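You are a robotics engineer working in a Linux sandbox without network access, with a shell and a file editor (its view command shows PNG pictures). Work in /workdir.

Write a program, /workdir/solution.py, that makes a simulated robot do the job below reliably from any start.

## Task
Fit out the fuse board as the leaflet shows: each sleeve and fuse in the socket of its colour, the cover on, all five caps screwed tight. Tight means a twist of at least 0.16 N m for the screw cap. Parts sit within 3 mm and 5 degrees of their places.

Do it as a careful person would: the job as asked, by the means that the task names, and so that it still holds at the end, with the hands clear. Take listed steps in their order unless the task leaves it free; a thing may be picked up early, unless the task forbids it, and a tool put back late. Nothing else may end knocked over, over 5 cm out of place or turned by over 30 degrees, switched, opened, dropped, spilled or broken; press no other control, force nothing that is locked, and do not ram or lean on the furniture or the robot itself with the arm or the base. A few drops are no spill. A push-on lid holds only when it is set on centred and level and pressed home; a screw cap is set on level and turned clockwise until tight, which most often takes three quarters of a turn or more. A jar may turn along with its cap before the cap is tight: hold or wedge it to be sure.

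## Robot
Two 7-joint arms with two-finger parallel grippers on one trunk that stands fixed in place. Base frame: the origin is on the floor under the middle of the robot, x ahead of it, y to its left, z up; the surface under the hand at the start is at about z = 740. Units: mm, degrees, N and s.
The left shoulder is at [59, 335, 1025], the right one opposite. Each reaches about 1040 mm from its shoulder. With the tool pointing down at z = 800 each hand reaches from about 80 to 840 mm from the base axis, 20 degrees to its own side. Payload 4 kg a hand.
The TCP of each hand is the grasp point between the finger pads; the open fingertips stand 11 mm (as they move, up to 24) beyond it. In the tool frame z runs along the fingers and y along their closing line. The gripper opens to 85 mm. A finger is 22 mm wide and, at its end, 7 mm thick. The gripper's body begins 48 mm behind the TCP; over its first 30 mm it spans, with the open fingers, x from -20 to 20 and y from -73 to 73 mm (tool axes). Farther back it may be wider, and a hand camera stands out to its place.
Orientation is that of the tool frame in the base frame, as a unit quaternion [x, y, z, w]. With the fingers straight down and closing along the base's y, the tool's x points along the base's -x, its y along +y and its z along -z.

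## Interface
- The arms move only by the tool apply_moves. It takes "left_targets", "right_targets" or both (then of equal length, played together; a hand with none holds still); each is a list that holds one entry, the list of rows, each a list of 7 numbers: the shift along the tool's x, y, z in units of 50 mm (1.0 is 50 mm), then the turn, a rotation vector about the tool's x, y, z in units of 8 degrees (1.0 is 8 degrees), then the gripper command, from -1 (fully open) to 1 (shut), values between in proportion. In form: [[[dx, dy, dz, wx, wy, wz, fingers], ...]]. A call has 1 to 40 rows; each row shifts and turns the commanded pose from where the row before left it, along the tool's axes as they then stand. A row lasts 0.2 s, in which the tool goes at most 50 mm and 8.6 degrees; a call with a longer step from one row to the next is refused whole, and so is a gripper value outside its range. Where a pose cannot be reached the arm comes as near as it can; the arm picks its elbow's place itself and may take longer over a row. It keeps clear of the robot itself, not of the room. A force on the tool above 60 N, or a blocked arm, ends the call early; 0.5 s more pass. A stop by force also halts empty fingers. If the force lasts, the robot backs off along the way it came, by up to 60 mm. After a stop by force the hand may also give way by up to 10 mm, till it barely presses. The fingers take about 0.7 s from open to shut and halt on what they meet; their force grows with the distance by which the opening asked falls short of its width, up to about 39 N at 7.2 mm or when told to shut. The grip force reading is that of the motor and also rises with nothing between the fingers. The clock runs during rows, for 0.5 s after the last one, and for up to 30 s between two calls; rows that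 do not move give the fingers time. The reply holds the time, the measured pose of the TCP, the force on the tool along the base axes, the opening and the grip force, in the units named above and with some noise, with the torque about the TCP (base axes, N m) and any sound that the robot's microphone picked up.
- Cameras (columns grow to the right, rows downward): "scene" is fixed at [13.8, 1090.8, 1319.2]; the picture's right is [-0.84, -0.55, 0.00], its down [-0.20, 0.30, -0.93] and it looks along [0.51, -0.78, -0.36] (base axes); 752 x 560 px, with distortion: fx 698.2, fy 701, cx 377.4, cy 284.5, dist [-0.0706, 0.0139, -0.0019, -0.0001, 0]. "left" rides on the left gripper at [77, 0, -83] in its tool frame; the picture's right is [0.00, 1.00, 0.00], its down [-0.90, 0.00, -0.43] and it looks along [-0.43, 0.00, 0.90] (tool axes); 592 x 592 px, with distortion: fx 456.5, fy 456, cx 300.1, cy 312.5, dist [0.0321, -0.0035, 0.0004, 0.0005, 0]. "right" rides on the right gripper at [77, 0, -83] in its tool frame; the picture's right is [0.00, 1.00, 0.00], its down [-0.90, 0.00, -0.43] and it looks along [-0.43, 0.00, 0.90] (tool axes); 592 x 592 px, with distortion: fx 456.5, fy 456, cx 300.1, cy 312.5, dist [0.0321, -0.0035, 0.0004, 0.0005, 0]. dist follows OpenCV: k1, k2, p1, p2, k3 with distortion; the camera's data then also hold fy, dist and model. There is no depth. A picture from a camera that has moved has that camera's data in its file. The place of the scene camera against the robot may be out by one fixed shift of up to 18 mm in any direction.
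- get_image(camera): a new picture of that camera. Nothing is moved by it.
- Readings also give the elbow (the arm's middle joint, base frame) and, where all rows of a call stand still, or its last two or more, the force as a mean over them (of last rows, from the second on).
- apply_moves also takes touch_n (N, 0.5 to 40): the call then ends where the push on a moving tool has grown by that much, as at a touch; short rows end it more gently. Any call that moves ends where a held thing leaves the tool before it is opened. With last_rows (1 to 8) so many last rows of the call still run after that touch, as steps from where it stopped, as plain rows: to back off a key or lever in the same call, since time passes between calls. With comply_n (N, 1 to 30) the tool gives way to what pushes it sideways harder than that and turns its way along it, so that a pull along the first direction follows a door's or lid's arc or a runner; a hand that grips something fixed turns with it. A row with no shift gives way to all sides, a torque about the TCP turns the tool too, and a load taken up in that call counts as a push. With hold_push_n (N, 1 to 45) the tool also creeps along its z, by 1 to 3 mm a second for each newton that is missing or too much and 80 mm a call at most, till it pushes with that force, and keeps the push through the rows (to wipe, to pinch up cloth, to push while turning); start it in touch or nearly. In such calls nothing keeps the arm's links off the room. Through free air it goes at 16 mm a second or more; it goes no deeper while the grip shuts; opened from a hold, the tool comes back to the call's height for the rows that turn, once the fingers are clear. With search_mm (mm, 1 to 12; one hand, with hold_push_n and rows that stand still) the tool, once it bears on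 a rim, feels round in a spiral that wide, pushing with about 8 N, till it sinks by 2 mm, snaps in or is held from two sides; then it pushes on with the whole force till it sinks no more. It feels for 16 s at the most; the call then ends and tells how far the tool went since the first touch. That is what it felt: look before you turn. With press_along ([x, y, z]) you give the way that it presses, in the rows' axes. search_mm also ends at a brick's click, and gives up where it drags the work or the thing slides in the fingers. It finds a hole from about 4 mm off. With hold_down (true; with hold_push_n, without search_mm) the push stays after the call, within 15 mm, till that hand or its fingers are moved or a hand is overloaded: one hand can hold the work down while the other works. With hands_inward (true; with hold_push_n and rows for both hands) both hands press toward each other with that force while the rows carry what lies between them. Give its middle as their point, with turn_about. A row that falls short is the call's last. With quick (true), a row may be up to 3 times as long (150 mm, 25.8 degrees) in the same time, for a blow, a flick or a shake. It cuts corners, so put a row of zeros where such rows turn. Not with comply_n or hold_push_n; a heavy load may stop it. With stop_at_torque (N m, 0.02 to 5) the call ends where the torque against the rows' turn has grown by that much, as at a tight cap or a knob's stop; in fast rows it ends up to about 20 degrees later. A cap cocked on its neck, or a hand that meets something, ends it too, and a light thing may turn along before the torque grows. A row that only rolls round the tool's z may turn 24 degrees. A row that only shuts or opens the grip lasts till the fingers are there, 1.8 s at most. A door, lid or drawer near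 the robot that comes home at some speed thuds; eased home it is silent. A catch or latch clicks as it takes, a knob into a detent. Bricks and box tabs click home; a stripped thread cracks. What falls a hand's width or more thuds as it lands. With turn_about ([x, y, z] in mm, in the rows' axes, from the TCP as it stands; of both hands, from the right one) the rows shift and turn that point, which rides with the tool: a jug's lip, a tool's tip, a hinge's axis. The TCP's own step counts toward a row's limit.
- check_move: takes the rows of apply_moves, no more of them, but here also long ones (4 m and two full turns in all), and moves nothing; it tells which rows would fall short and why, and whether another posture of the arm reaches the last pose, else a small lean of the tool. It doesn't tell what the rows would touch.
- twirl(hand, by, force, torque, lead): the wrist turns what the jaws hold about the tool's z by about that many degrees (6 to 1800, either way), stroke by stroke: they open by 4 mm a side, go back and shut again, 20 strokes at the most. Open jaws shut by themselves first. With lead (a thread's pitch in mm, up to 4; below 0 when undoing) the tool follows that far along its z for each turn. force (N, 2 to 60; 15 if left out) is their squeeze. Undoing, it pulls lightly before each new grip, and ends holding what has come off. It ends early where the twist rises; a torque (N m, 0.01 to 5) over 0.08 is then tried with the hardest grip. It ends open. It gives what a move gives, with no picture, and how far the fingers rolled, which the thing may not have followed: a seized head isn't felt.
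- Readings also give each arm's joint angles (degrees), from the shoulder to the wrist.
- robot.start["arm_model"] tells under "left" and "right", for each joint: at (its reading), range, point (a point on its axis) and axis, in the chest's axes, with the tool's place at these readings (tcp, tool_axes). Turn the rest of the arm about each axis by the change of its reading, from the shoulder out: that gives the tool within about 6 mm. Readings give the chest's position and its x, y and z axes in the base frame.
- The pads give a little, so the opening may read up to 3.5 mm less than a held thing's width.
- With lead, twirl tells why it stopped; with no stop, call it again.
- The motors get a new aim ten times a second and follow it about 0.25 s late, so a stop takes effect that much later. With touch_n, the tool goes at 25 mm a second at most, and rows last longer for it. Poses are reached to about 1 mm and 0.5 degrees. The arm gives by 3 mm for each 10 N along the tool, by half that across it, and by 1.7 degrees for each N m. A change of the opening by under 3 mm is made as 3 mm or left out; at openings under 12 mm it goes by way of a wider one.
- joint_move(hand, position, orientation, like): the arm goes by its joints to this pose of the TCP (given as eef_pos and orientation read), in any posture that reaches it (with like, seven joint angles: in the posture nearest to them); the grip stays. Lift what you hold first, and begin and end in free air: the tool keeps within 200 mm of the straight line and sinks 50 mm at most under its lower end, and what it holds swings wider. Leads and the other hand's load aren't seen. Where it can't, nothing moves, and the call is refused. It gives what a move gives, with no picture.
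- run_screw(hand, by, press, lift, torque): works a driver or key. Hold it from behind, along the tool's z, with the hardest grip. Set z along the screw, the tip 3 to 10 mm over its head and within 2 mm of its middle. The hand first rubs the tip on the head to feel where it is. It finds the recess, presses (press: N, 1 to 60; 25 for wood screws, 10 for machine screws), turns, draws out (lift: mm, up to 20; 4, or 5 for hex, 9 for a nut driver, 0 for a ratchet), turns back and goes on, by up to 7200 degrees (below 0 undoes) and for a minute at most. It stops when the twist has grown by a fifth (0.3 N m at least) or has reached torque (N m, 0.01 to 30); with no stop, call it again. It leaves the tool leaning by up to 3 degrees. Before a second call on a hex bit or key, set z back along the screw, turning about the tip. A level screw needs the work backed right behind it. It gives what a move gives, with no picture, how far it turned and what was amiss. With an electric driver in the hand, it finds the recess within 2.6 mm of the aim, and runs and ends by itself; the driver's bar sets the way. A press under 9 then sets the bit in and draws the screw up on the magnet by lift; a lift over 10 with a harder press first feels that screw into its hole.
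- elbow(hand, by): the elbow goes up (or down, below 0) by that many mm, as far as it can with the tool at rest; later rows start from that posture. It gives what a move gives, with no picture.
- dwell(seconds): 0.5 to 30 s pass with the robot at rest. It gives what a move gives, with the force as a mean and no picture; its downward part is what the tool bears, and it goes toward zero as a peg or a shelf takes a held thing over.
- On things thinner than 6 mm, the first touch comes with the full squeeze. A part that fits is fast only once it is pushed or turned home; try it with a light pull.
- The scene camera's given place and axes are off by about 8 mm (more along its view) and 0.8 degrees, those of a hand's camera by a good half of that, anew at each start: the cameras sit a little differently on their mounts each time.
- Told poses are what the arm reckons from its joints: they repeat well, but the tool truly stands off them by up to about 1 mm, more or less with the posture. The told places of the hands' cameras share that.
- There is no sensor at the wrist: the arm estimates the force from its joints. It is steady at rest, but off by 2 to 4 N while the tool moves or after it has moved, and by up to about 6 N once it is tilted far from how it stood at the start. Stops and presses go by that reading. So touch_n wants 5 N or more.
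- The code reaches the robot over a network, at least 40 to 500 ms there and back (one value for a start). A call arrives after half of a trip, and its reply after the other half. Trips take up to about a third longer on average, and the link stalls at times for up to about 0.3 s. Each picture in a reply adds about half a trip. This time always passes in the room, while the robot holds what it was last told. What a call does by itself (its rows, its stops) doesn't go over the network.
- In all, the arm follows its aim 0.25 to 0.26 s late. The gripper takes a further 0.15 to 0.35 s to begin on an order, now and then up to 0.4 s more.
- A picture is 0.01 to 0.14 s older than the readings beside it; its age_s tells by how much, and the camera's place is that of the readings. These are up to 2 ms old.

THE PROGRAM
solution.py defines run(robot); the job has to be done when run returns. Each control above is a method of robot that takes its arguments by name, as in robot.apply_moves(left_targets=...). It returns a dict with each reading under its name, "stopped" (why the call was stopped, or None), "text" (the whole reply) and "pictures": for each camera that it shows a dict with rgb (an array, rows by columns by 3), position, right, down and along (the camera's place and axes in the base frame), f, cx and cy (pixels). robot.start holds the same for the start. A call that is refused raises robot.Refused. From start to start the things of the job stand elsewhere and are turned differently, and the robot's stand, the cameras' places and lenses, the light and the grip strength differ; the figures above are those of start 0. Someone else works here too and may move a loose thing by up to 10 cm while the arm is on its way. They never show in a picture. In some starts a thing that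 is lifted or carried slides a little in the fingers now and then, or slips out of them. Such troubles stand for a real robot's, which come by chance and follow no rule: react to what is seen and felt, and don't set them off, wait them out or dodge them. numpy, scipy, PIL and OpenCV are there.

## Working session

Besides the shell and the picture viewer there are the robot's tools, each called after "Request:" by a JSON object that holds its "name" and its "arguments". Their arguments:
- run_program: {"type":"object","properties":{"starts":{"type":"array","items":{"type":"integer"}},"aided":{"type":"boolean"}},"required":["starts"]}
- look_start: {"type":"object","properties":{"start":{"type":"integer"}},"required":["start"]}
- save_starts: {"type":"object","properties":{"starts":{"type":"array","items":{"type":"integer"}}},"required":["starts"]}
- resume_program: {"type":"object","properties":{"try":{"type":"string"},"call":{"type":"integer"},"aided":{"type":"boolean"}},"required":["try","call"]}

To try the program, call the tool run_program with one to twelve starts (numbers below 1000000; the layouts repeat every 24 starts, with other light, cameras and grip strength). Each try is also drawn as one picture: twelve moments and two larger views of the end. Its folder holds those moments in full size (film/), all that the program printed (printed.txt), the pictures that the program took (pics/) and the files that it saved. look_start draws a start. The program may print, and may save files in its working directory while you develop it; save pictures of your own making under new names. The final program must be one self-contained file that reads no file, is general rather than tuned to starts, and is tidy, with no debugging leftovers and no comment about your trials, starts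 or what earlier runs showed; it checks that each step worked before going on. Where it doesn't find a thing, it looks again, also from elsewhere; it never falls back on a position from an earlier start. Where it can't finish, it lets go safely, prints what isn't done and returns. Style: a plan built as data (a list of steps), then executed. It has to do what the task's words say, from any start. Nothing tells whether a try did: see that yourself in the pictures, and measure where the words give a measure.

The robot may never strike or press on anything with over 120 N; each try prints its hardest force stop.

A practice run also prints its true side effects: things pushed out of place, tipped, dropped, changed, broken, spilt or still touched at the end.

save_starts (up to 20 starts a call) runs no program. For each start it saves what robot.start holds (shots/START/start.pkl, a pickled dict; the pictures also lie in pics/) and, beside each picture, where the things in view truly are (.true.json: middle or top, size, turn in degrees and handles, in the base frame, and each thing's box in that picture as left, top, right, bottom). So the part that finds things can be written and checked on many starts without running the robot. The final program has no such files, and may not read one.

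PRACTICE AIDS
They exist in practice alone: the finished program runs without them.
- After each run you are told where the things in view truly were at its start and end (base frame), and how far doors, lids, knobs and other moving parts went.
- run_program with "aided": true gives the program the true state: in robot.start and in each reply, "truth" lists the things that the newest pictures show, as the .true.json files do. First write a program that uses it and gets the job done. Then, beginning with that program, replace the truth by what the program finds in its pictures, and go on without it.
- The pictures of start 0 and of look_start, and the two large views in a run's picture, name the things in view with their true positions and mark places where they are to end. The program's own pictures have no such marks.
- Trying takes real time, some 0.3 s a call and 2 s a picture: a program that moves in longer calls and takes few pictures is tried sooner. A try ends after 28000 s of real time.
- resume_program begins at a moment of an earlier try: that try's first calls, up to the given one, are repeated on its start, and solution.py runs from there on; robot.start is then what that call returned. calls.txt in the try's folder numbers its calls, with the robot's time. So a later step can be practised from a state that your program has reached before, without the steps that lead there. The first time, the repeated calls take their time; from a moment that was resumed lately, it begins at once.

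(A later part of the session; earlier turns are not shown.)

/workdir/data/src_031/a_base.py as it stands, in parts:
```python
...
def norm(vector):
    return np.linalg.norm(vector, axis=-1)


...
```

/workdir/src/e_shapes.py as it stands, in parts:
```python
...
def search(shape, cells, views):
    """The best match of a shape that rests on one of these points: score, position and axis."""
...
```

```bash
cd /workdir
for s in 1 3 6 9 13 16; do echo == $s; grep -E "INJECTED|STOP|SOUND|found|LOST|MOVED|FAILED|SLID|None|lost: \['" runs/033_start$s/log.txt | awk '!/lost: \[. cap/ || n++<2' | awk '!/height None/ || m++<1' | cut -c1-125 | head -22; done
```

```text
== 1
 250   613   LOST  cap [430.   0. 757.]
 278   673   found  cap [431.4 -10.4 757. ] [1. 0. 0.] 
 317   851 INJECTED slip  cap row 17 of 19 far 0
 323   867   height None  err [  0.2 -59.4   9. ] tilt 0
 349   919   found  cap [710.4 -34.2 757. ] [-0.8  0.6  0. ] 
 388  1109 INJECTED slip  cap row 13 of 34 far 122
 418  1172 survey; lost: [' cap']
 427  1198   held SLID d [ 1.2  0.  -2.8] ang 0.7  was err [ 0.6  0.1 -1.3] tilt 1
 434  1217   STOP apply_moves stopped in row 3 (right hand): it sank and bears again, or is held from two sides; the commande
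 461  1369   found  cap [ 470.7 -149.2  765. ] [0. 0. 1.] 
== 3
 361  1050   STOP apply_moves stopped in row 7 (right hand): the held thing left the tool; the commanded pose is now the meas
 365  1057   height None  err [ -0.9 -59.5   9. ] tilt 0
 391  1109   found  cap [ 969.1 -395.1  757. ] [0.3 0.9 0. ] 
 449  1334 INJECTED slip  cap row 21 of 28 far 78
 480  1402   found  cap [ 680.1 -461.9  757. ] [0.8 0.6 0. ] 
 491  1435 INJECTED slip  cap row 11 of 17 far 95
 523  1504   found  cap [ 678.2 -265.8  757. ] [-0.5 -0.8  0. ] 
 580  1713   found  cap [ 969.1 -395.1  757. ] [0.3 0.9 0. ] 
 611  1790   found  cap [ 969.1 -394.8  757. ] [0.3 1.  0. ] 
 642  1867   found  cap [ 969.1 -394.4  757. ] [0.3 1.  0. ] 
 673  1943   found  cap [ 969.3 -395.   757. ] [0.3 0.9 0. ] 
 703  2014   found  cap [ 969.2 -394.7  757. ] [0.3 0.9 0. ] 
 734  2092   found  cap [ 969.2 -394.6  757. ] [0.3 1.  0. ] 
 765  2168   found  cap [ 969.2 -395.3  757. ] [0.3 0.9 0. ] 
== 6
  67   185   STOP apply_moves stopped in row 5 (left hand): the held thing left the tool; the commanded pose is now the measu
  71   194   height None  err [122.2 126.6  16.5] tilt 90
  97   250   found green sleeve [476.3  12.  750.8] [ 0. -1.  0.] 
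 334   821 INJECTED slip  cap row 17 of 22 far 51
 366   885 survey; lost: [' cap']
 378   925   held SLID d [ 1.9  0.  -3.4] ang 0.7  was err [ 0.2  2.1 -0.9] tilt 1
 406  1077 INJECTED slip  cap row 17 of 23 far 90
 436  1137   found  cap [547.5   9.7 767.2] [0.2 1.  0. ] 
 436  1137 survey; lost: [' cap']
 492  1360 INJECTED slip  cap row 18 of 21 far 17
 536  1464   lower FAILED yaw 0 tilt 65 at [587.3  19.6 817.4] off [ 0.1  0.5 33.1] touch 
 539  1468   lower FAILED yaw 0 tilt 65 at [587.3  19.6 817.4] off [-0.3 -0.  33.3] touch 
 560  1525   lower FAILED yaw 0 tilt 12 at [594.8  19.6 824.9] off [ 0.2 -0.5 33.3] touch 
 563  1529   lower FAILED yaw 0 tilt 12 at [594.8  19.6 824.9] off [ 0.8  0.2 33.2] touch 
 579  1563   STOP apply_moves stopped in row 6 (left hand): the held thing left the tool; the commanded pose is now the measu
 609  1622   found  cap [497.4  86.7 765. ] [ 0.  0. -1.] 
 609  1622   found  cap [590.9 -10.5 800.2] [0. 0. 1.] 
 620  1668   held SLID d [ 1.6  0.  -1.6] ang 2.3  was err [0.3 0.6 1.1] tilt 90
 626  1679   lower FAILED yaw -119 tilt -38 at [431.1   1.9 767.9] off [ 0.3 -0.   0.4] touch STAGE [0.5 0.9 0. ]
 638  1708   lower FAILED yaw 75 tilt -30 at [599.8  26.  823.4] off [ 0.6  0.5 33.9] touch 
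 641  1712   lower FAILED yaw 75 tilt -30 at [599.8  26.  823.4] off [-0.2 -0.3 33.9] touch 
 661  1768   lower FAILED yaw 75 tilt 12 at [597.4  16.8 824.7] off [-1.  -0.1 32.9] touch 
== 9
 153   338   held SLID d [-29.5   0.   -5. ] ang 0.1  was err [-0.6 30.4  0.2] tilt 0
 164   371   height 6.5 MOVED [ -0.5 -59.4   6.5] err [ 0.  58.4 -2.8] tilt 2
 175   389   held SLID d [-1.3 -0.   4.2] ang 1.7  was err [-0.1 -1.4  3.5] tilt 2
 290   631   LOST  cap [430.   0. 757.]
 318   683   found  cap [430.2  -9.4 757. ] [1. 0. 0.] 
 327   708 INJECTED slip  cap row 13 of 16 far 22
 334   725   height None  err [145.8  54.4  44. ] tilt 90
 360   773   found  cap [452.3 186.3 757. ] [1. 0. 0.] 
 398   936 INJECTED slip  cap row 10 of 16 far 124
 429   993   found  cap [521.5 148.4 767.2] [1.  0.3 0. ] 
 482  1180 INJECTED slip  cap row 9 of 15 far 62
 515  1241 survey; lost: [' cap']
 553  1421 INJECTED slip  cap row 15 of 18 far 27
 584  1480   found  cap [836.1  33.6 757. ] [0.2 1.  0. ] 
 584  1480 survey; lost: [' cap']
 614  1546   found  cap [836.   33.5 757. ] [0.2 1.  0. ] 
 643  1608   found  cap [835.8  33.9 757. ] [0.2 1.  0. ] 
 672  1669   found  cap [836.   33.7 757. ] [0.2 1.  0. ] 
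 701  1732   found  cap [836.1  33.5 757. ] [0.2 1.  0. ] 
 730  1794   found  cap [835.6  34.2 757. ] [0.2 1.  0. ] 
 759  1855   found  cap [836.   33.7 757. ] [0.2 1.  0. ] 
== 13
 295   695 INJECTED slip  cap row 21 of 29 far 52
 299   702   height None  err [189.9  57.8  44. ] tilt 90
 326   750   found  cap [458.6  31.3 757. ] [ 0.9 -0.5  0. ] 
 335   775 INJECTED slip  cap row 9 of 16 far 70
 367   836   found  cap [572.4  36.1 767.2] [1.  0.3 0. ] 
 378   869 INJECTED slip  cap row 2 of 16 far 66
 407   920   found  cap [428.9  11.3 757. ] [ 1.  -0.1  0. ] 
 416   943   held SLID d [ 1.   0.  -2.6] ang 0.1  was err [ 1.2 -0.1 -0.3] tilt 0
 447  1094 INJECTED slip  cap row 18 of 31 far 88
 477  1154   found  cap [593.2 -93.4 767.2] [0.8 0.6 0. ] 
 525  1343 INJECTED slip  cap row 8 of 16 far 136
 556  1407   found  cap [ 816.5 -339.5  757. ] [-0.  1.  0.] 
 575  1456   LOST  cap [470.   0. 757.]
 601  1508   found  cap [470.1  -9.3 757. ] [1. 0. 0.] 
== 16
 242   558 INJECTED slip  cap row 12 of 16 far 49
 247   573   height None  err [193.5  79.6  44. ] tilt 90
 273   625   found  cap [403.6 159.7 757. ] [1.  0.1 0. ] 
 284   660 INJECTED slip  cap row 11 of 18 far 65
 314   718 survey; lost: [' cap']
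 323   744 INJECTED slip  cap row 11 of 17 far 96
 355   809 survey; lost: [' cap', ' cap']
 364   839 INJECTED slip  cap row 14 of 22 far 139
 395   903   found  cap [ 235.2 -254.1  757. ] [ 0.7 -0.7  0. ] 
 434  1079 INJECTED slip  cap row 15 of 21 far 124
 466  1145   found  cap [520.7  99.  767.2] [ 1.  -0.3  0. ] 
```

```bash
cd /workdir; python - <<'E'
import glob,re,numpy as np
for f in sorted(glob.glob('runs/0[12]*_start*/log.txt')+glob.glob('runs/03[023]*/log.txt')):
    L=open(f).read().split('\n')
    for i,l in enumerate(L):
        m=re.search(r'(LOST|MOVED) (\w*) (\w+) \[(.*?)\]( \[(.*?)\])?',l)
        if not m: continue
        p=np.array(m[4].split(),float); q=None
        if m[6]: q=np.array(m[6].split(),float)
        else:
            for x in L[i:i+6]:
                k=re.search(r'found %s %s \[(.*?)\]'%(m[2],m[3]),x)
                if k: q=np.array(k[1].split(),float); break
        if q is None or np.linalg.norm(p-q)>20:
            nx=next((x for x in L[i:] if ' take ' in x),'')
            print(f[5:-8],l[:10],m[2],m[3],p,q,'| next:',nx[11:55])
print()
for f in sorted(glob.glob('runs/*/log.txt')):
    L=open(f).read().split('\n'); n=0; last=''
    for i,l in enumerate(L):
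        if ' take ' in l: n+=1; last=l
        if 'STOP' in l and 'left the tool' in l: print(f[5:-8],'take',n,re.search(r'row \d+',l)[0],last[11:70],'->',next((x[11:60] for x in L[i:i+12] if 'found' in x),''))
E
```

```text
019_start4  234   452 grey fuse [597.9  19.7 805.8] [541.7  18.2 760.7] | next: take grey fuse r [539.3  18.3 760.7] yaw 178
019_start4  291   568 yellow fuse [ 597.7 -100.3  799.2] [363.3 -60.8 750.5] | next: take yellow fuse l [373.7 -62.3 750.5] yaw -
020_start4   87   182 grey sleeve [613.  381.3 749.5] [653.9 414.  749.5] | next: take grey sleeve l [653.9 414.2 749.5] yaw 0
020_start7  265   526  cap [458.3 -43.8 757. ] [488.7 -62.5 757. ] | next: take  cap r [488.4 -62.8 757. ] yaw 61 tilt 
023_start6  356   948  cap [ 577.9 -433.9  757. ] [ 601.5 -270.9  757. ] | next: take  cap l [ 480.1 -240.4  757. ] yaw 327 t
023_start6  356   948  cap [ 603.6 -275.3  757. ] [ 575.3 -424.7  757. ] | next: take  cap l [ 480.1 -240.4  757. ] yaw 327 t
024_start8   55   136 green sleeve [507.4 474.3 749.5] [425.1 437.9 749.5] | next: take green sleeve l [425.  437.5 749.5] yaw 
025_start10  171   363  cover [648.1 -20.4 763.2] None | next: take green fuse l [902.4 403.4 765. ] yaw 0 
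025_start14  395  1093  cap [430.   0. 757.] None | next: 
025_start15  129   273 yellow sleeve [445.6 186.6 749.5] [492.9 132.2 749.5] | next: take yellow sleeve l [492.1 130.3 749.5] yaw
025_start18  362  1180  cap [ 641.3 -315.6  757. ] [ 660.2 -232.6  757. ] | next: take  cap r [ 660.4 -232.9  757. ] yaw -104 
029_start14  266   530  cap [430.   0. 757.] [351.3 -47.4 757. ] | next: take  cap l [351.7 -47.3 757. ] yaw 40 tilt 
029_start21  142   308  cover [715.6  24.9 752. ] [749.3 -68.4 752. ] | next: take  cover r [749.1 -68.3 752. ] yaw 91 til
029_start22  289   658  cap [525.7 -86.1 757. ] [540.1 -16.  757. ] | next: take  cap r [539.8 -16.  757. ] yaw -97 tilt
029_start4   55   127 green sleeve [767.8 311.  749.5] [825.4 378.5 749.5] | next: take green sleeve l [825.8 378.5 749.5] yaw 
030_start103   72   187 red sleeve [824.3 393.4 749.5] [787.5 463.4 749.5] | next: take red sleeve l [787.7 462.4 749.5] yaw 15
032_start12   45   134  cover [698.  -66.6 752. ] [ 691. -125.  752.] | next: take  cover r [ 690.8 -124.9  752. ] yaw 95 
032_start2   51   142  cover [ 387.7 -154.2  752. ] [ 422.4 -223.7  752. ] | next: take  cover r [ 422.4 -223.9  752. ] yaw 97 

020_start7 take 14 row 4 take  cap l [469.   57.3 757. ] yaw -120 tilt -25 open 47 w ->   found  cap [500.    3.3 757. ] [0.1 1.  0. ]
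023_start6 take 19 row 4 take  cap r [ 572.7 -423.8  757. ] yaw 46 tilt -25 open 47  -> 
023_start7 take 15 row 5 take  cap l [458.2 -43.7 757. ] yaw 239 tilt 50 open 47 w 3 -> 
024_start11 take 16 row 5 take  cap r [ 800.3 -290.5  757. ] yaw 12 tilt 50 open 47 w ->   found  cap [ 809.3 -294.8  765. ] [ 0.  0. -1.]
024_start12 take 14 row 8 take  cap r [425.1 -97.4 757. ] yaw -40 tilt -35 open 47 w  ->   found  cap [456.5 -69.9 765. ] [ 0.  0. -1.]
024_start12 take 19 row 7 take  cap r [ 536.6 -412.   757. ] yaw -6 tilt -25 open 47  ->   found  cap [ 751.3 -402.8  757. ] [-0.9  0.5  0
030_start97 take 6 row 5 take  cover l [689.9  51.  752. ] yaw 270 tilt 12 open 67 w ->   found  cover [674.2  57.5 752. ] [-0.1  1.   0.
030_start97 take 10 row 5 take  cap l [429.4 -12.3 757. ] yaw 0 tilt -25 open 47 w 33 -> 
033_start3 take 17 row 7 take  cap r [ 838.9 -413.8  757. ] yaw -7 tilt 37 open 47 w ->   found  cap [ 969.1 -395.1  757. ] [0.3 0.9 0. ]
033_start6 take 2 row 5 take green sleeve l [450.8  -1.3 749.5] yaw 0 tilt 0 open 3 ->   found green sleeve [476.3  12.  750.8] [ 0. -1.
033_start6 take 24 row 6 take  cap l [429.7  -0.4 765. ] yaw 0 tilt 12 open 47 w 33. ->   found  cap [497.4  86.7 765. ] [ 0.  0. -1.] 
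```

```bash
cd /workdir; ls; ls src dev exp; wc -l src/*; ls tries 2>/dev/null | tail
```

```text
data
dev
exp
pics
runs
shots
solution.py
src
start0
view
dev:
an.py
b1.py
b2.py
b3.py
b4.py
b5.py
b6.py
b7.py
base0.py
build.py
c1.py
c2.py
cal0_right.npy
d1.py
d2.py
d3.py
d4.py
d5.py
ed.py
f1.py
geo.py
h1.py
h2.py
h3.py
h4.py
h5.py
h6.py
i1.py
i2.py
i3.py
i4.py
i5.py
k0.py
k1.py
k2.py
k3.py
k4.py
k5.py
lib.py
mont.py
p1.py
s1.py
s2.py
s3.py
sheet.py
sum1.py
t1.py

exp:
common.py
drop.py
e1.py
e2.py
e3.py
e4.py
e5.py
e6.py
e7.py
log.py
r1.py
slip.py
slip_cap.py
slip_cover.py

src:
a_base.py
b_arm.py
c_view.py
d_board.py
e_shapes.py
f_world.py
g_plan.py
h_job.py
   69 src/a_base.py
  344 src/b_arm.py
  178 src/c_view.py
  147 src/d_board.py
  302 src/e_shapes.py
  133 src/f_world.py
  180 src/g_plan.py
  339 src/h_job.py
 1692 total
```

```bash
cd /workdir; cat src/a_base.py src/b_arm.py
```

```text
"""Fit out a fuse board: gauge sleeves, cover, fuses and screw caps, in the leaflet's order.

Lengths are in mm and angles in degrees, in the robot's base frame unless said otherwise.
"""
import itertools
from contextlib import suppress
from dataclasses import dataclass, replace
from functools import lru_cache

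import cv2
import numpy as np
from scipy import ndimage
from scipy.optimize import least_squares
from scipy.spatial.transform import Rotation

TABLE = 740.0
AREA = np.array([[200.0, -760.0], [1160.0, 760.0]])     # the part of the table that is watched
UP = np.array([0.0, 0.0, 1.0])
LEVEL = np.eye(3)[:2]


class Trouble(Exception):
    """Something did not go as intended; the text says what."""


def turn(vector):
    """The rotation matrix of a rotation vector."""
    return Rotation.from_rotvec(vector, degrees=True).as_matrix()


def turn_vector(matrix):
    return Rotation.from_matrix(matrix).as_rotvec(degrees=True)


def norm(vector):
    return np.linalg.norm(vector, axis=-1)


def unit(vector):
    return vector / np.maximum(norm(vector), 1e-9)[..., None]


def wrap(angle):
    return (angle + 180.0) % 360.0 - 180.0


def heading(angle):
    """The level unit vector that points at this angle."""
    angle = np.radians(angle)
    return np.stack([np.cos(angle), np.sin(angle), 0.0 * angle], -1)


def bearing(vector):
    return float(np.degrees(np.arctan2(vector[1], vector[0])))


def angle_between(a, b):
    return float(np.degrees(np.arccos(np.clip(a @ b, -1.0, 1.0))))


def box(x, y, z):
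    """The corners of a box with these ranges."""
    return np.array(list(itertools.product(x, y, z)), float)


def circle(radius, count, z=0.0):
    return radius * heading((np.arange(count) + 0.5) * 360.0 / count) + UP * z


# --------------------------------------------------------------------------- the gripper

OPEN = 85.0
PAD = 11.0          # half a finger's width


def fingertip(width):
    """How far the fingertips stand beyond the TCP at this opening."""
    return 11.0 + 0.95 * (np.sqrt(57.15 ** 2 - (max(width, 21.0) / 2 - 4.9) ** 2) - 43.0)


def finger_boxes(width):
    """The x, y and z ranges, in the tool frame, of the boxes that the two fingers fill."""
    inner, tip = width / 2, fingertip(width)
    one = [((-PAD, PAD), (inner, inner + 7), (tip - 38, tip)),
           ((-8, 8), (inner + 7, inner + 14), (tip - 40, tip - 4)),
           ((-19, 19), (min(inner + 4, 20), inner + 22), (tip - 60, tip - 38)),
           ((-15, 15), (inner + 22, inner + 33), (tip - 70, tip - 41))]
    return one + [(x, (-y[1], -y[0]), z) for x, y, z in one]


def box_points(boxes, spacing):
    """Points all over the faces of boxes that are given by their ranges."""
    grids = [box(*(np.linspace(low, high, int((high - low) // spacing) + 2) for low, high in ranges))
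             for ranges in boxes]
    return np.vstack([grid[((grid == grid.min(0)) | (grid == grid.max(0))).any(1)] for grid in grids])


@lru_cache(maxsize=None)
def finger_points(*widths):
    return box_points([ranges for width in widths for ranges in finger_boxes(width)], 8.0)


BODY = np.vstack([      # points on the gripper's body, its camera and the wrist
    box_points([((-22, 22), (-45, 45), (-100, -46)), ((-17, 17), (-75, 75), (-90, -57)),
                ((-56, -30), (-19, 19), (-119, -79)), ((66, 100), (-24, 24), (-116, -76)),
                ((30, 80), (-48, 48), (-190, -110))], 16.0),
    *(circle(47.0, 16, z) for z in np.arange(-98.0, -330.0, -20.0))])


@dataclass
class Pose:
    """A tool pose whose closing line is level.

    At tilt 0 the fingers point down and the camera stands out toward yaw; a positive tilt
    swings the fingers toward yaw.
    """
    pos: np.ndarray
    yaw: float
    tilt: float = 0.0

    @property
    def rot(self):
        cy, sy = np.cos(np.radians(self.yaw)), np.sin(np.radians(self.yaw))
        ct, st = np.cos(np.radians(self.tilt)), np.sin(np.radians(self.tilt))
        return np.array([[cy * ct, sy, cy * st], [sy * ct, -cy, sy * st], [st, 0.0, -ct]])

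    @staticmethod
    def of(pos, rot):
        return Pose(np.array(pos, float), bearing([-rot[1, 1], rot[0, 1]]), bearing([-rot[2, 2], rot[2, 0]]))

    def carries(self, points):
        return self.pos + points @ self.rot.T

    def moved(self, shift):
        return replace(self, pos=self.pos + shift)

    def at_height(self, z):
        return replace(self, pos=np.array([self.pos[0], self.pos[1], z]))


class Terrain:
    """How high things stand on the table, as maps in which they are widened by each of MARGINS."""
    MARGINS = (2, 5, 10)
    LOOSE = TABLE + 56.0        # a loose part that was put somewhere unseen stays below this

    def __init__(self, solids):
        self.maps = np.full((len(self.MARGINS), *(AREA[1] - AREA[0]).astype(int)), TABLE, np.float32)
        for points in sorted(solids, key=lambda points: points[:, 2].max()):
            hull = cv2.convexHull(np.rint(points[:, :2] - AREA[0])[:, ::-1].astype(np.int32))
            for heights, margin in zip(self.maps, self.MARGINS):
                cv2.fillConvexPoly(heights, hull, float(points[:, 2].max()))
                cv2.polylines(heights, [hull], True, float(points[:, 2].max()), 2 * margin)

    def heights(self, points):
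        x, y = np.clip((points[:, :2] - AREA[0] + 0.5).astype(int), 0, np.array(self.maps.shape[1:]) - 1).T
        return self.maps[:, x, y]

    def headroom(self, points, floor=TABLE):
        """By how much these points clear each of the maps."""
        return (points[:, 2] - np.maximum(self.heights(points), floor)).min(1)


# ------------------------------------------------------------------------------ the arms

ELBOW_UP = [0, 30, 0, 85, 0, 65, 0]
JOINT_LIMITS = np.array([[-165, -118, -110, 16, -125, -113, -168], [165, 118, 110, 143, 125, 113, 168]])
UPPER_ARM, FOREARM, WRIST = 420.8, 314.4, 309.5
CLEAR = TABLE + 140.0       # a height at which a hand is clear of all parts


class Arm:
    """The geometry of one arm, to foresee what it reaches and how it follows a path."""

    def __init__(self, start, side):
        model = start["arm_model"][side]
        self.rest, self.axes = np.array(model["at"]), unit(np.array(model["axis"]))
        self.points = np.array(model["point"]) + start["chest position"]
        self.tcp = np.array(model["tcp"]) + start["chest position"]
        self.tool = Rotation.from_quat(start[side + "_orientation"]).as_matrix()
        self.shoulder = self.points[1]
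        side_sign = np.sign(self.shoulder[1])
        self.home = Pose(np.array([480.0, 620.0 * side_sign, 980.0]), 20.0 * side_sign)

    def outward(self, pos):
        return bearing(pos - self.shoulder)

    def roll(self, pose):
        """How far the tool is turned away from the direction in which the arm reaches out."""
        return wrap(pose.yaw - self.outward(pose.pos))

    def strain(self, pose):
        """How awkward a pose is with the elbow up: from 0 (easy) to over 1 (out of reach)."""
        along = pose.rot[:, 2]
        reach = pose.pos - WRIST * along - self.shoulder
        distance = norm(reach)
        if not 290.0 < distance < 724.0:
            return 9.0
        ahead = (UPPER_ARM ** 2 - FOREARM ** 2 + distance ** 2) / (2 * distance)
        raised = unit(UP - reach * reach[2] / distance ** 2)
        elbow = ahead * reach / distance + np.sqrt(UPPER_ARM ** 2 - ahead ** 2) * raised
        bend = angle_between(unit(reach - elbow), along)
        return max((distance - 600.0) / 125.0, (400.0 - distance) / 115.0, (bend - 60.0) / 52.0,
                   (abs(self.roll(pose)) - 60.0) / 120.0, 0.0)

    def forward(self, joints):
        """The tool's position and rotation, and their rates per joint (in metres and radians)."""
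        rot, shift, points, axes = np.eye(3), np.zeros(3), [], []
        for point, axis, step in zip(self.points, self.axes, turn(self.axes * (joints - self.rest)[:, None])):
            points.append(rot @ point + shift)
            axes.append(rot @ axis)
            rot = rot @ step
            shift = points[-1] - rot @ point
        pos = rot @ self.tcp + shift
        return pos, rot @ self.tool, np.vstack([np.cross(axes, pos - points).T / 1000.0, np.transpose(axes)])

    def follow(self, joints, poses):
        """The joints after these poses, by least motion; None if one would whip round or reach its limit."""
        low, high = np.minimum(JOINT_LIMITS[0], joints - 1.0), np.maximum(JOINT_LIMITS[1], joints + 1.0)
        for pose in poses:
            before = joints
            for share in (0.5, 1.0, 1.0):
                pos, rot, rates = self.forward(joints)
                gap = np.append((pose.pos - pos) / 1000.0, np.radians(turn_vector(pose.rot @ rot.T)))
                step = rates.T @ np.linalg.solve(rates @ rates.T + 1e-5 * np.eye(6), gap)
                joints = joints + share * np.degrees(step)
            if norm(gap) > 0.02 or np.abs(joints - before).max() > 24.0 or ((joints < low) | (joints > high)).any():
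                return None
        return joints

    def track(self, waypoints, step=40.0):
        """Poses, one a row, on straight lines through the waypoints; the wrist never turns past its back."""
        poses = []
        for start, end in zip(waypoints, waypoints[1:]):
            yaw = self.roll(end) - self.roll(start) + wrap(self.outward(end.pos) - self.outward(start.pos))
            tilt, shift = end.tilt - start.tilt, end.pos - start.pos
            count = int(np.ceil(max(norm(shift) / step, np.hypot(yaw, tilt) / min(step, 7.5)) - 1e-6))
            poses += [Pose(start.pos + shift * k / count, start.yaw + yaw * k / count, start.tilt + tilt * k / count)
                      for k in range(1, count + 1)]
        return poses or waypoints[-1:]

    def ways_out(self, pose):
        """Ways from a pose to easier ones: none, stood upright, or squared up and then stood upright."""
        out = self.outward(pose.pos)
        easy = self.shoulder + heading(out) * np.clip(norm((pose.pos - self.shoulder)[:2]), 470.0, 600.0)
        return [[pose], [pose, Pose(easy, pose.yaw)], [pose, replace(pose, yaw=out), Pose(easy, out)]]

    def route(self, joints, start, goal, terrain, width, load=()):
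        """Poses that lead to the goal over the top of things, and the joints then; None if there is no way.

        A load is carried no higher than it has to be.
        """
        bulk = np.vstack([BODY, finger_points(round(width)), *load])
        ways = sorted(itertools.product(self.ways_out(start), self.ways_out(goal)), key=lambda way: len(sum(way, [])))
        for first, last in ways:
            level = [pose.at_height(0.0) for pose in first + last[::-1]]
            level = level[:1] + self.track(level, 32.0)
            lowest = [10.0 - terrain.headroom(pose.carries(bulk), terrain.LOOSE)[-1] for pose in level]
            needed = np.maximum(lowest, np.linspace(start.pos[2], goal.pos[2], len(level)))
            rows = np.arange(len(level))
            heights = (needed - 25.0 * np.maximum(np.abs(rows - rows[:, None]) - 1, 0)).max(1)
            for extra in ((0.0,) if len(load) else (0.0, 70.0)) if max(lowest) < TABLE + 270.0 else ():
                across = list(map(Pose.at_height, level, heights + extra))
                poses = self.track([start, across[0]]) + across[1:] + self.track([across[-1], goal])
                after = self.follow(joints, poses)
                if after is not None:
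                    return poses, after
        return None


class Hand:
    """One arm at work: its readings, the pose it was last told, its moves and its camera."""

    def __init__(self, robot, side):
        self.robot, self.side, self.arm = robot, side, Arm(robot.start, side)
        self.opening = OPEN
        self.mount = np.zeros(6)    # how the camera sits off its told place: shift and turn
        self.bias = np.zeros(3)     # how the arm stands off its told place
        self.gains = np.ones(3)     # the camera's white balance
        self.aim = np.zeros(3), np.eye(3)       # the commanded position and rotation
        self.take(robot.start)
        self.home_joints = self.joints
        self.camera_at = (robot.start["pictures"][side]["position"] - self.pos) @ self.rot

    def order(self, control, **arguments):
        try:
            return getattr(self.robot, control)(**arguments)
        except self.robot.Refused as refusal:
            raise Trouble(f"{control} was refused: {refusal}") from None

    def take(self, reply, aim=None):
        """Note the readings. They also stand in for the commanded pose where that is off them."""
        self.reply = reply
        self.pos = reply[self.side + "_eef_pos"] + self.bias
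        self.rot = Rotation.from_quat(reply[self.side + "_orientation"]).as_matrix()
        self.joints = np.array(reply[self.side + "_joint angles"])
        self.width = reply[self.side + "_grip_width"]
        pos, rot = (aim.pos, aim.rot) if aim else (self.pos, self.aim[1])
        self.aim = (pos if norm(pos - self.pos) < 3.0 else self.pos,
                    rot if norm(turn_vector(rot.T @ self.rot)) < 1.0 else self.rot)

    def is_at(self, pose, slack):
        return norm(pose.pos - self.pos) < slack and norm(turn_vector(pose.rot.T @ self.rot)) < slack / 2

    @property
    def pose(self):
        return Pose.of(*self.aim)

    def rows(self, poses):
        pos, rot = self.aim
        fingers = float(np.clip(1.0 - 2 * self.opening / OPEN, -1.0, 1.0))
        rows = []
        for pose in poses:
            shift, spin = rot.T @ (pose.pos - pos), turn_vector(rot.T @ pose.rot)
            rows.append([*(shift / 50.0).tolist(), *(spin / 8.0).tolist(), fingers])
            pos, rot = pose.pos, pose.rot
        return rows

    def play(self, poses, **options):
        """Go through these poses, one a row. Gives the reason if the move was stopped."""
        for first in range(0, len(poses), 40):
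            part = poses[first:first + 40]
            reply = self.order("apply_moves", **{self.side + "_targets": [self.rows(part)]}, **options)
            self.take(reply, None if reply["stopped"] else part[-1])
            if reply["stopped"]:
                return reply["stopped"]
            if not self.is_at(part[-1], 30.0):
                raise Trouble(f"the {self.side} arm fell short")
        return None

    def go(self, poses):
        """Go through these poses in free air and come to rest."""
        stopped = self.play(poses + poses[-1:] * 2)
        if not stopped and not self.is_at(poses[-1], 3.0):
            stopped = self.play(self.arm.track([self.pose, poses[-1]]) + poses[-1:] * 2)
        if stopped or not self.is_at(poses[-1], 6.0):
            raise Trouble(f"the {self.side} arm did not get there: {stopped or 'it fell short'}")

    def move(self, *waypoints, step=40.0):
        self.go(self.arm.track([self.pose, *waypoints], step))

    def travel(self, goal, terrain, load=()):
        """Go to the goal over the top of things. A load is given as points in the tool frame."""
        route = self.arm.route(self.joints, self.pose, goal, terrain, self.width, load)
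        if route is None and not len(load):
            self.park(terrain)
            route = self.arm.route(self.joints, self.pose, goal, terrain, self.width)
        if route is None:
            raise Trouble(f"the {self.side} arm has no way there")
        self.go(route[0])

    def joints_at(self, goal, terrain, width):
        """The joints that the empty hand would come to at the goal, from here or from home; or None."""
        route = (self.arm.route(self.joints, self.pose, goal, terrain, width)
                 or self.arm.route(self.home_joints, self.arm.home, goal, terrain, width))
        return route[1] if route else None

    def park(self, terrain):
        """Take the empty hand out of the way and leave the arm in its natural posture."""
        home = self.arm.home
        if not self.is_at(home, 10.0):
            route = self.arm.route(self.joints, self.pose, home, terrain, self.width)
            if route:
                self.go(route[0])
            elif self.pos[2] < home.pos[2] - 30.0:
                back = heading(self.arm.outward(self.pos)) * max(norm((self.pos - self.arm.shoulder)[:2]) - 600.0, 0.0)
                raised = self.pose.at_height(max(self.pos[2], CLEAR))
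                with suppress(Trouble):
                    self.move(raised, raised.at_height(home.pos[2]).moved(-back))
        if not self.is_at(home, 10.0) or np.abs(self.joints[[2, 4]]).max() > 30.0:
            self.reposture()
        self.home_joints = self.joints

    def feel(self, goal, force=6.0, step=2.0):
        """Creep toward the goal till something is touched. Gives whether it was."""
        return bool(self.play(self.arm.track([self.pose, goal], step), touch_n=force))

    def settle(self, pose):
        """Come to rest at a pose and make up for what the arm lags behind it. Gives that lag."""
        self.play([pose] * 2)
        lag = pose.pos - self.pos
        self.play([pose.moved(lag)] * 3)
        return lag

    def wriggle(self):
        """Press down lightly and feel round till the held thing drops into its hole."""
        self.play([self.pose] * 3, hold_push_n=8.0, search_mm=4.0, press_along=(-UP @ self.rot).tolist())
        self.take(self.reply)

    def twirl(self, by, torque):
        """Turn what is between the fingers along its thread. Gives the reason if it was stopped."""
        self.take(self.order("twirl", hand=self.side, by=by, force=15.0, torque=torque, lead=np.sign(by) * LEAD))
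        return self.reply["stopped"]

    def grip(self, opening):
        self.opening = opening
        self.play([self.pose] * 3)

    def reposture(self):
        """Go home by the joints, ending with the elbow up and the wrist unwound if there is a way to that."""
        home = self.arm.home
        pose = {"position": (home.pos - self.bias).tolist(),
                "orientation": Rotation.from_matrix(home.rot).as_quat().tolist()}
        for _ in range(3 if self.pos[2] > CLEAR - 20.0 else 0):
            with suppress(Trouble):
                self.take(self.order("joint_move", hand=self.side, like=ELBOW_UP, **pose), home)
                break
        if not self.is_at(home, 10.0):
            raise Trouble(f"the {self.side} arm has no way home")

    def look(self):
        return View(self.order("get_image", camera=self.side)["pictures"][self.side], self)
```

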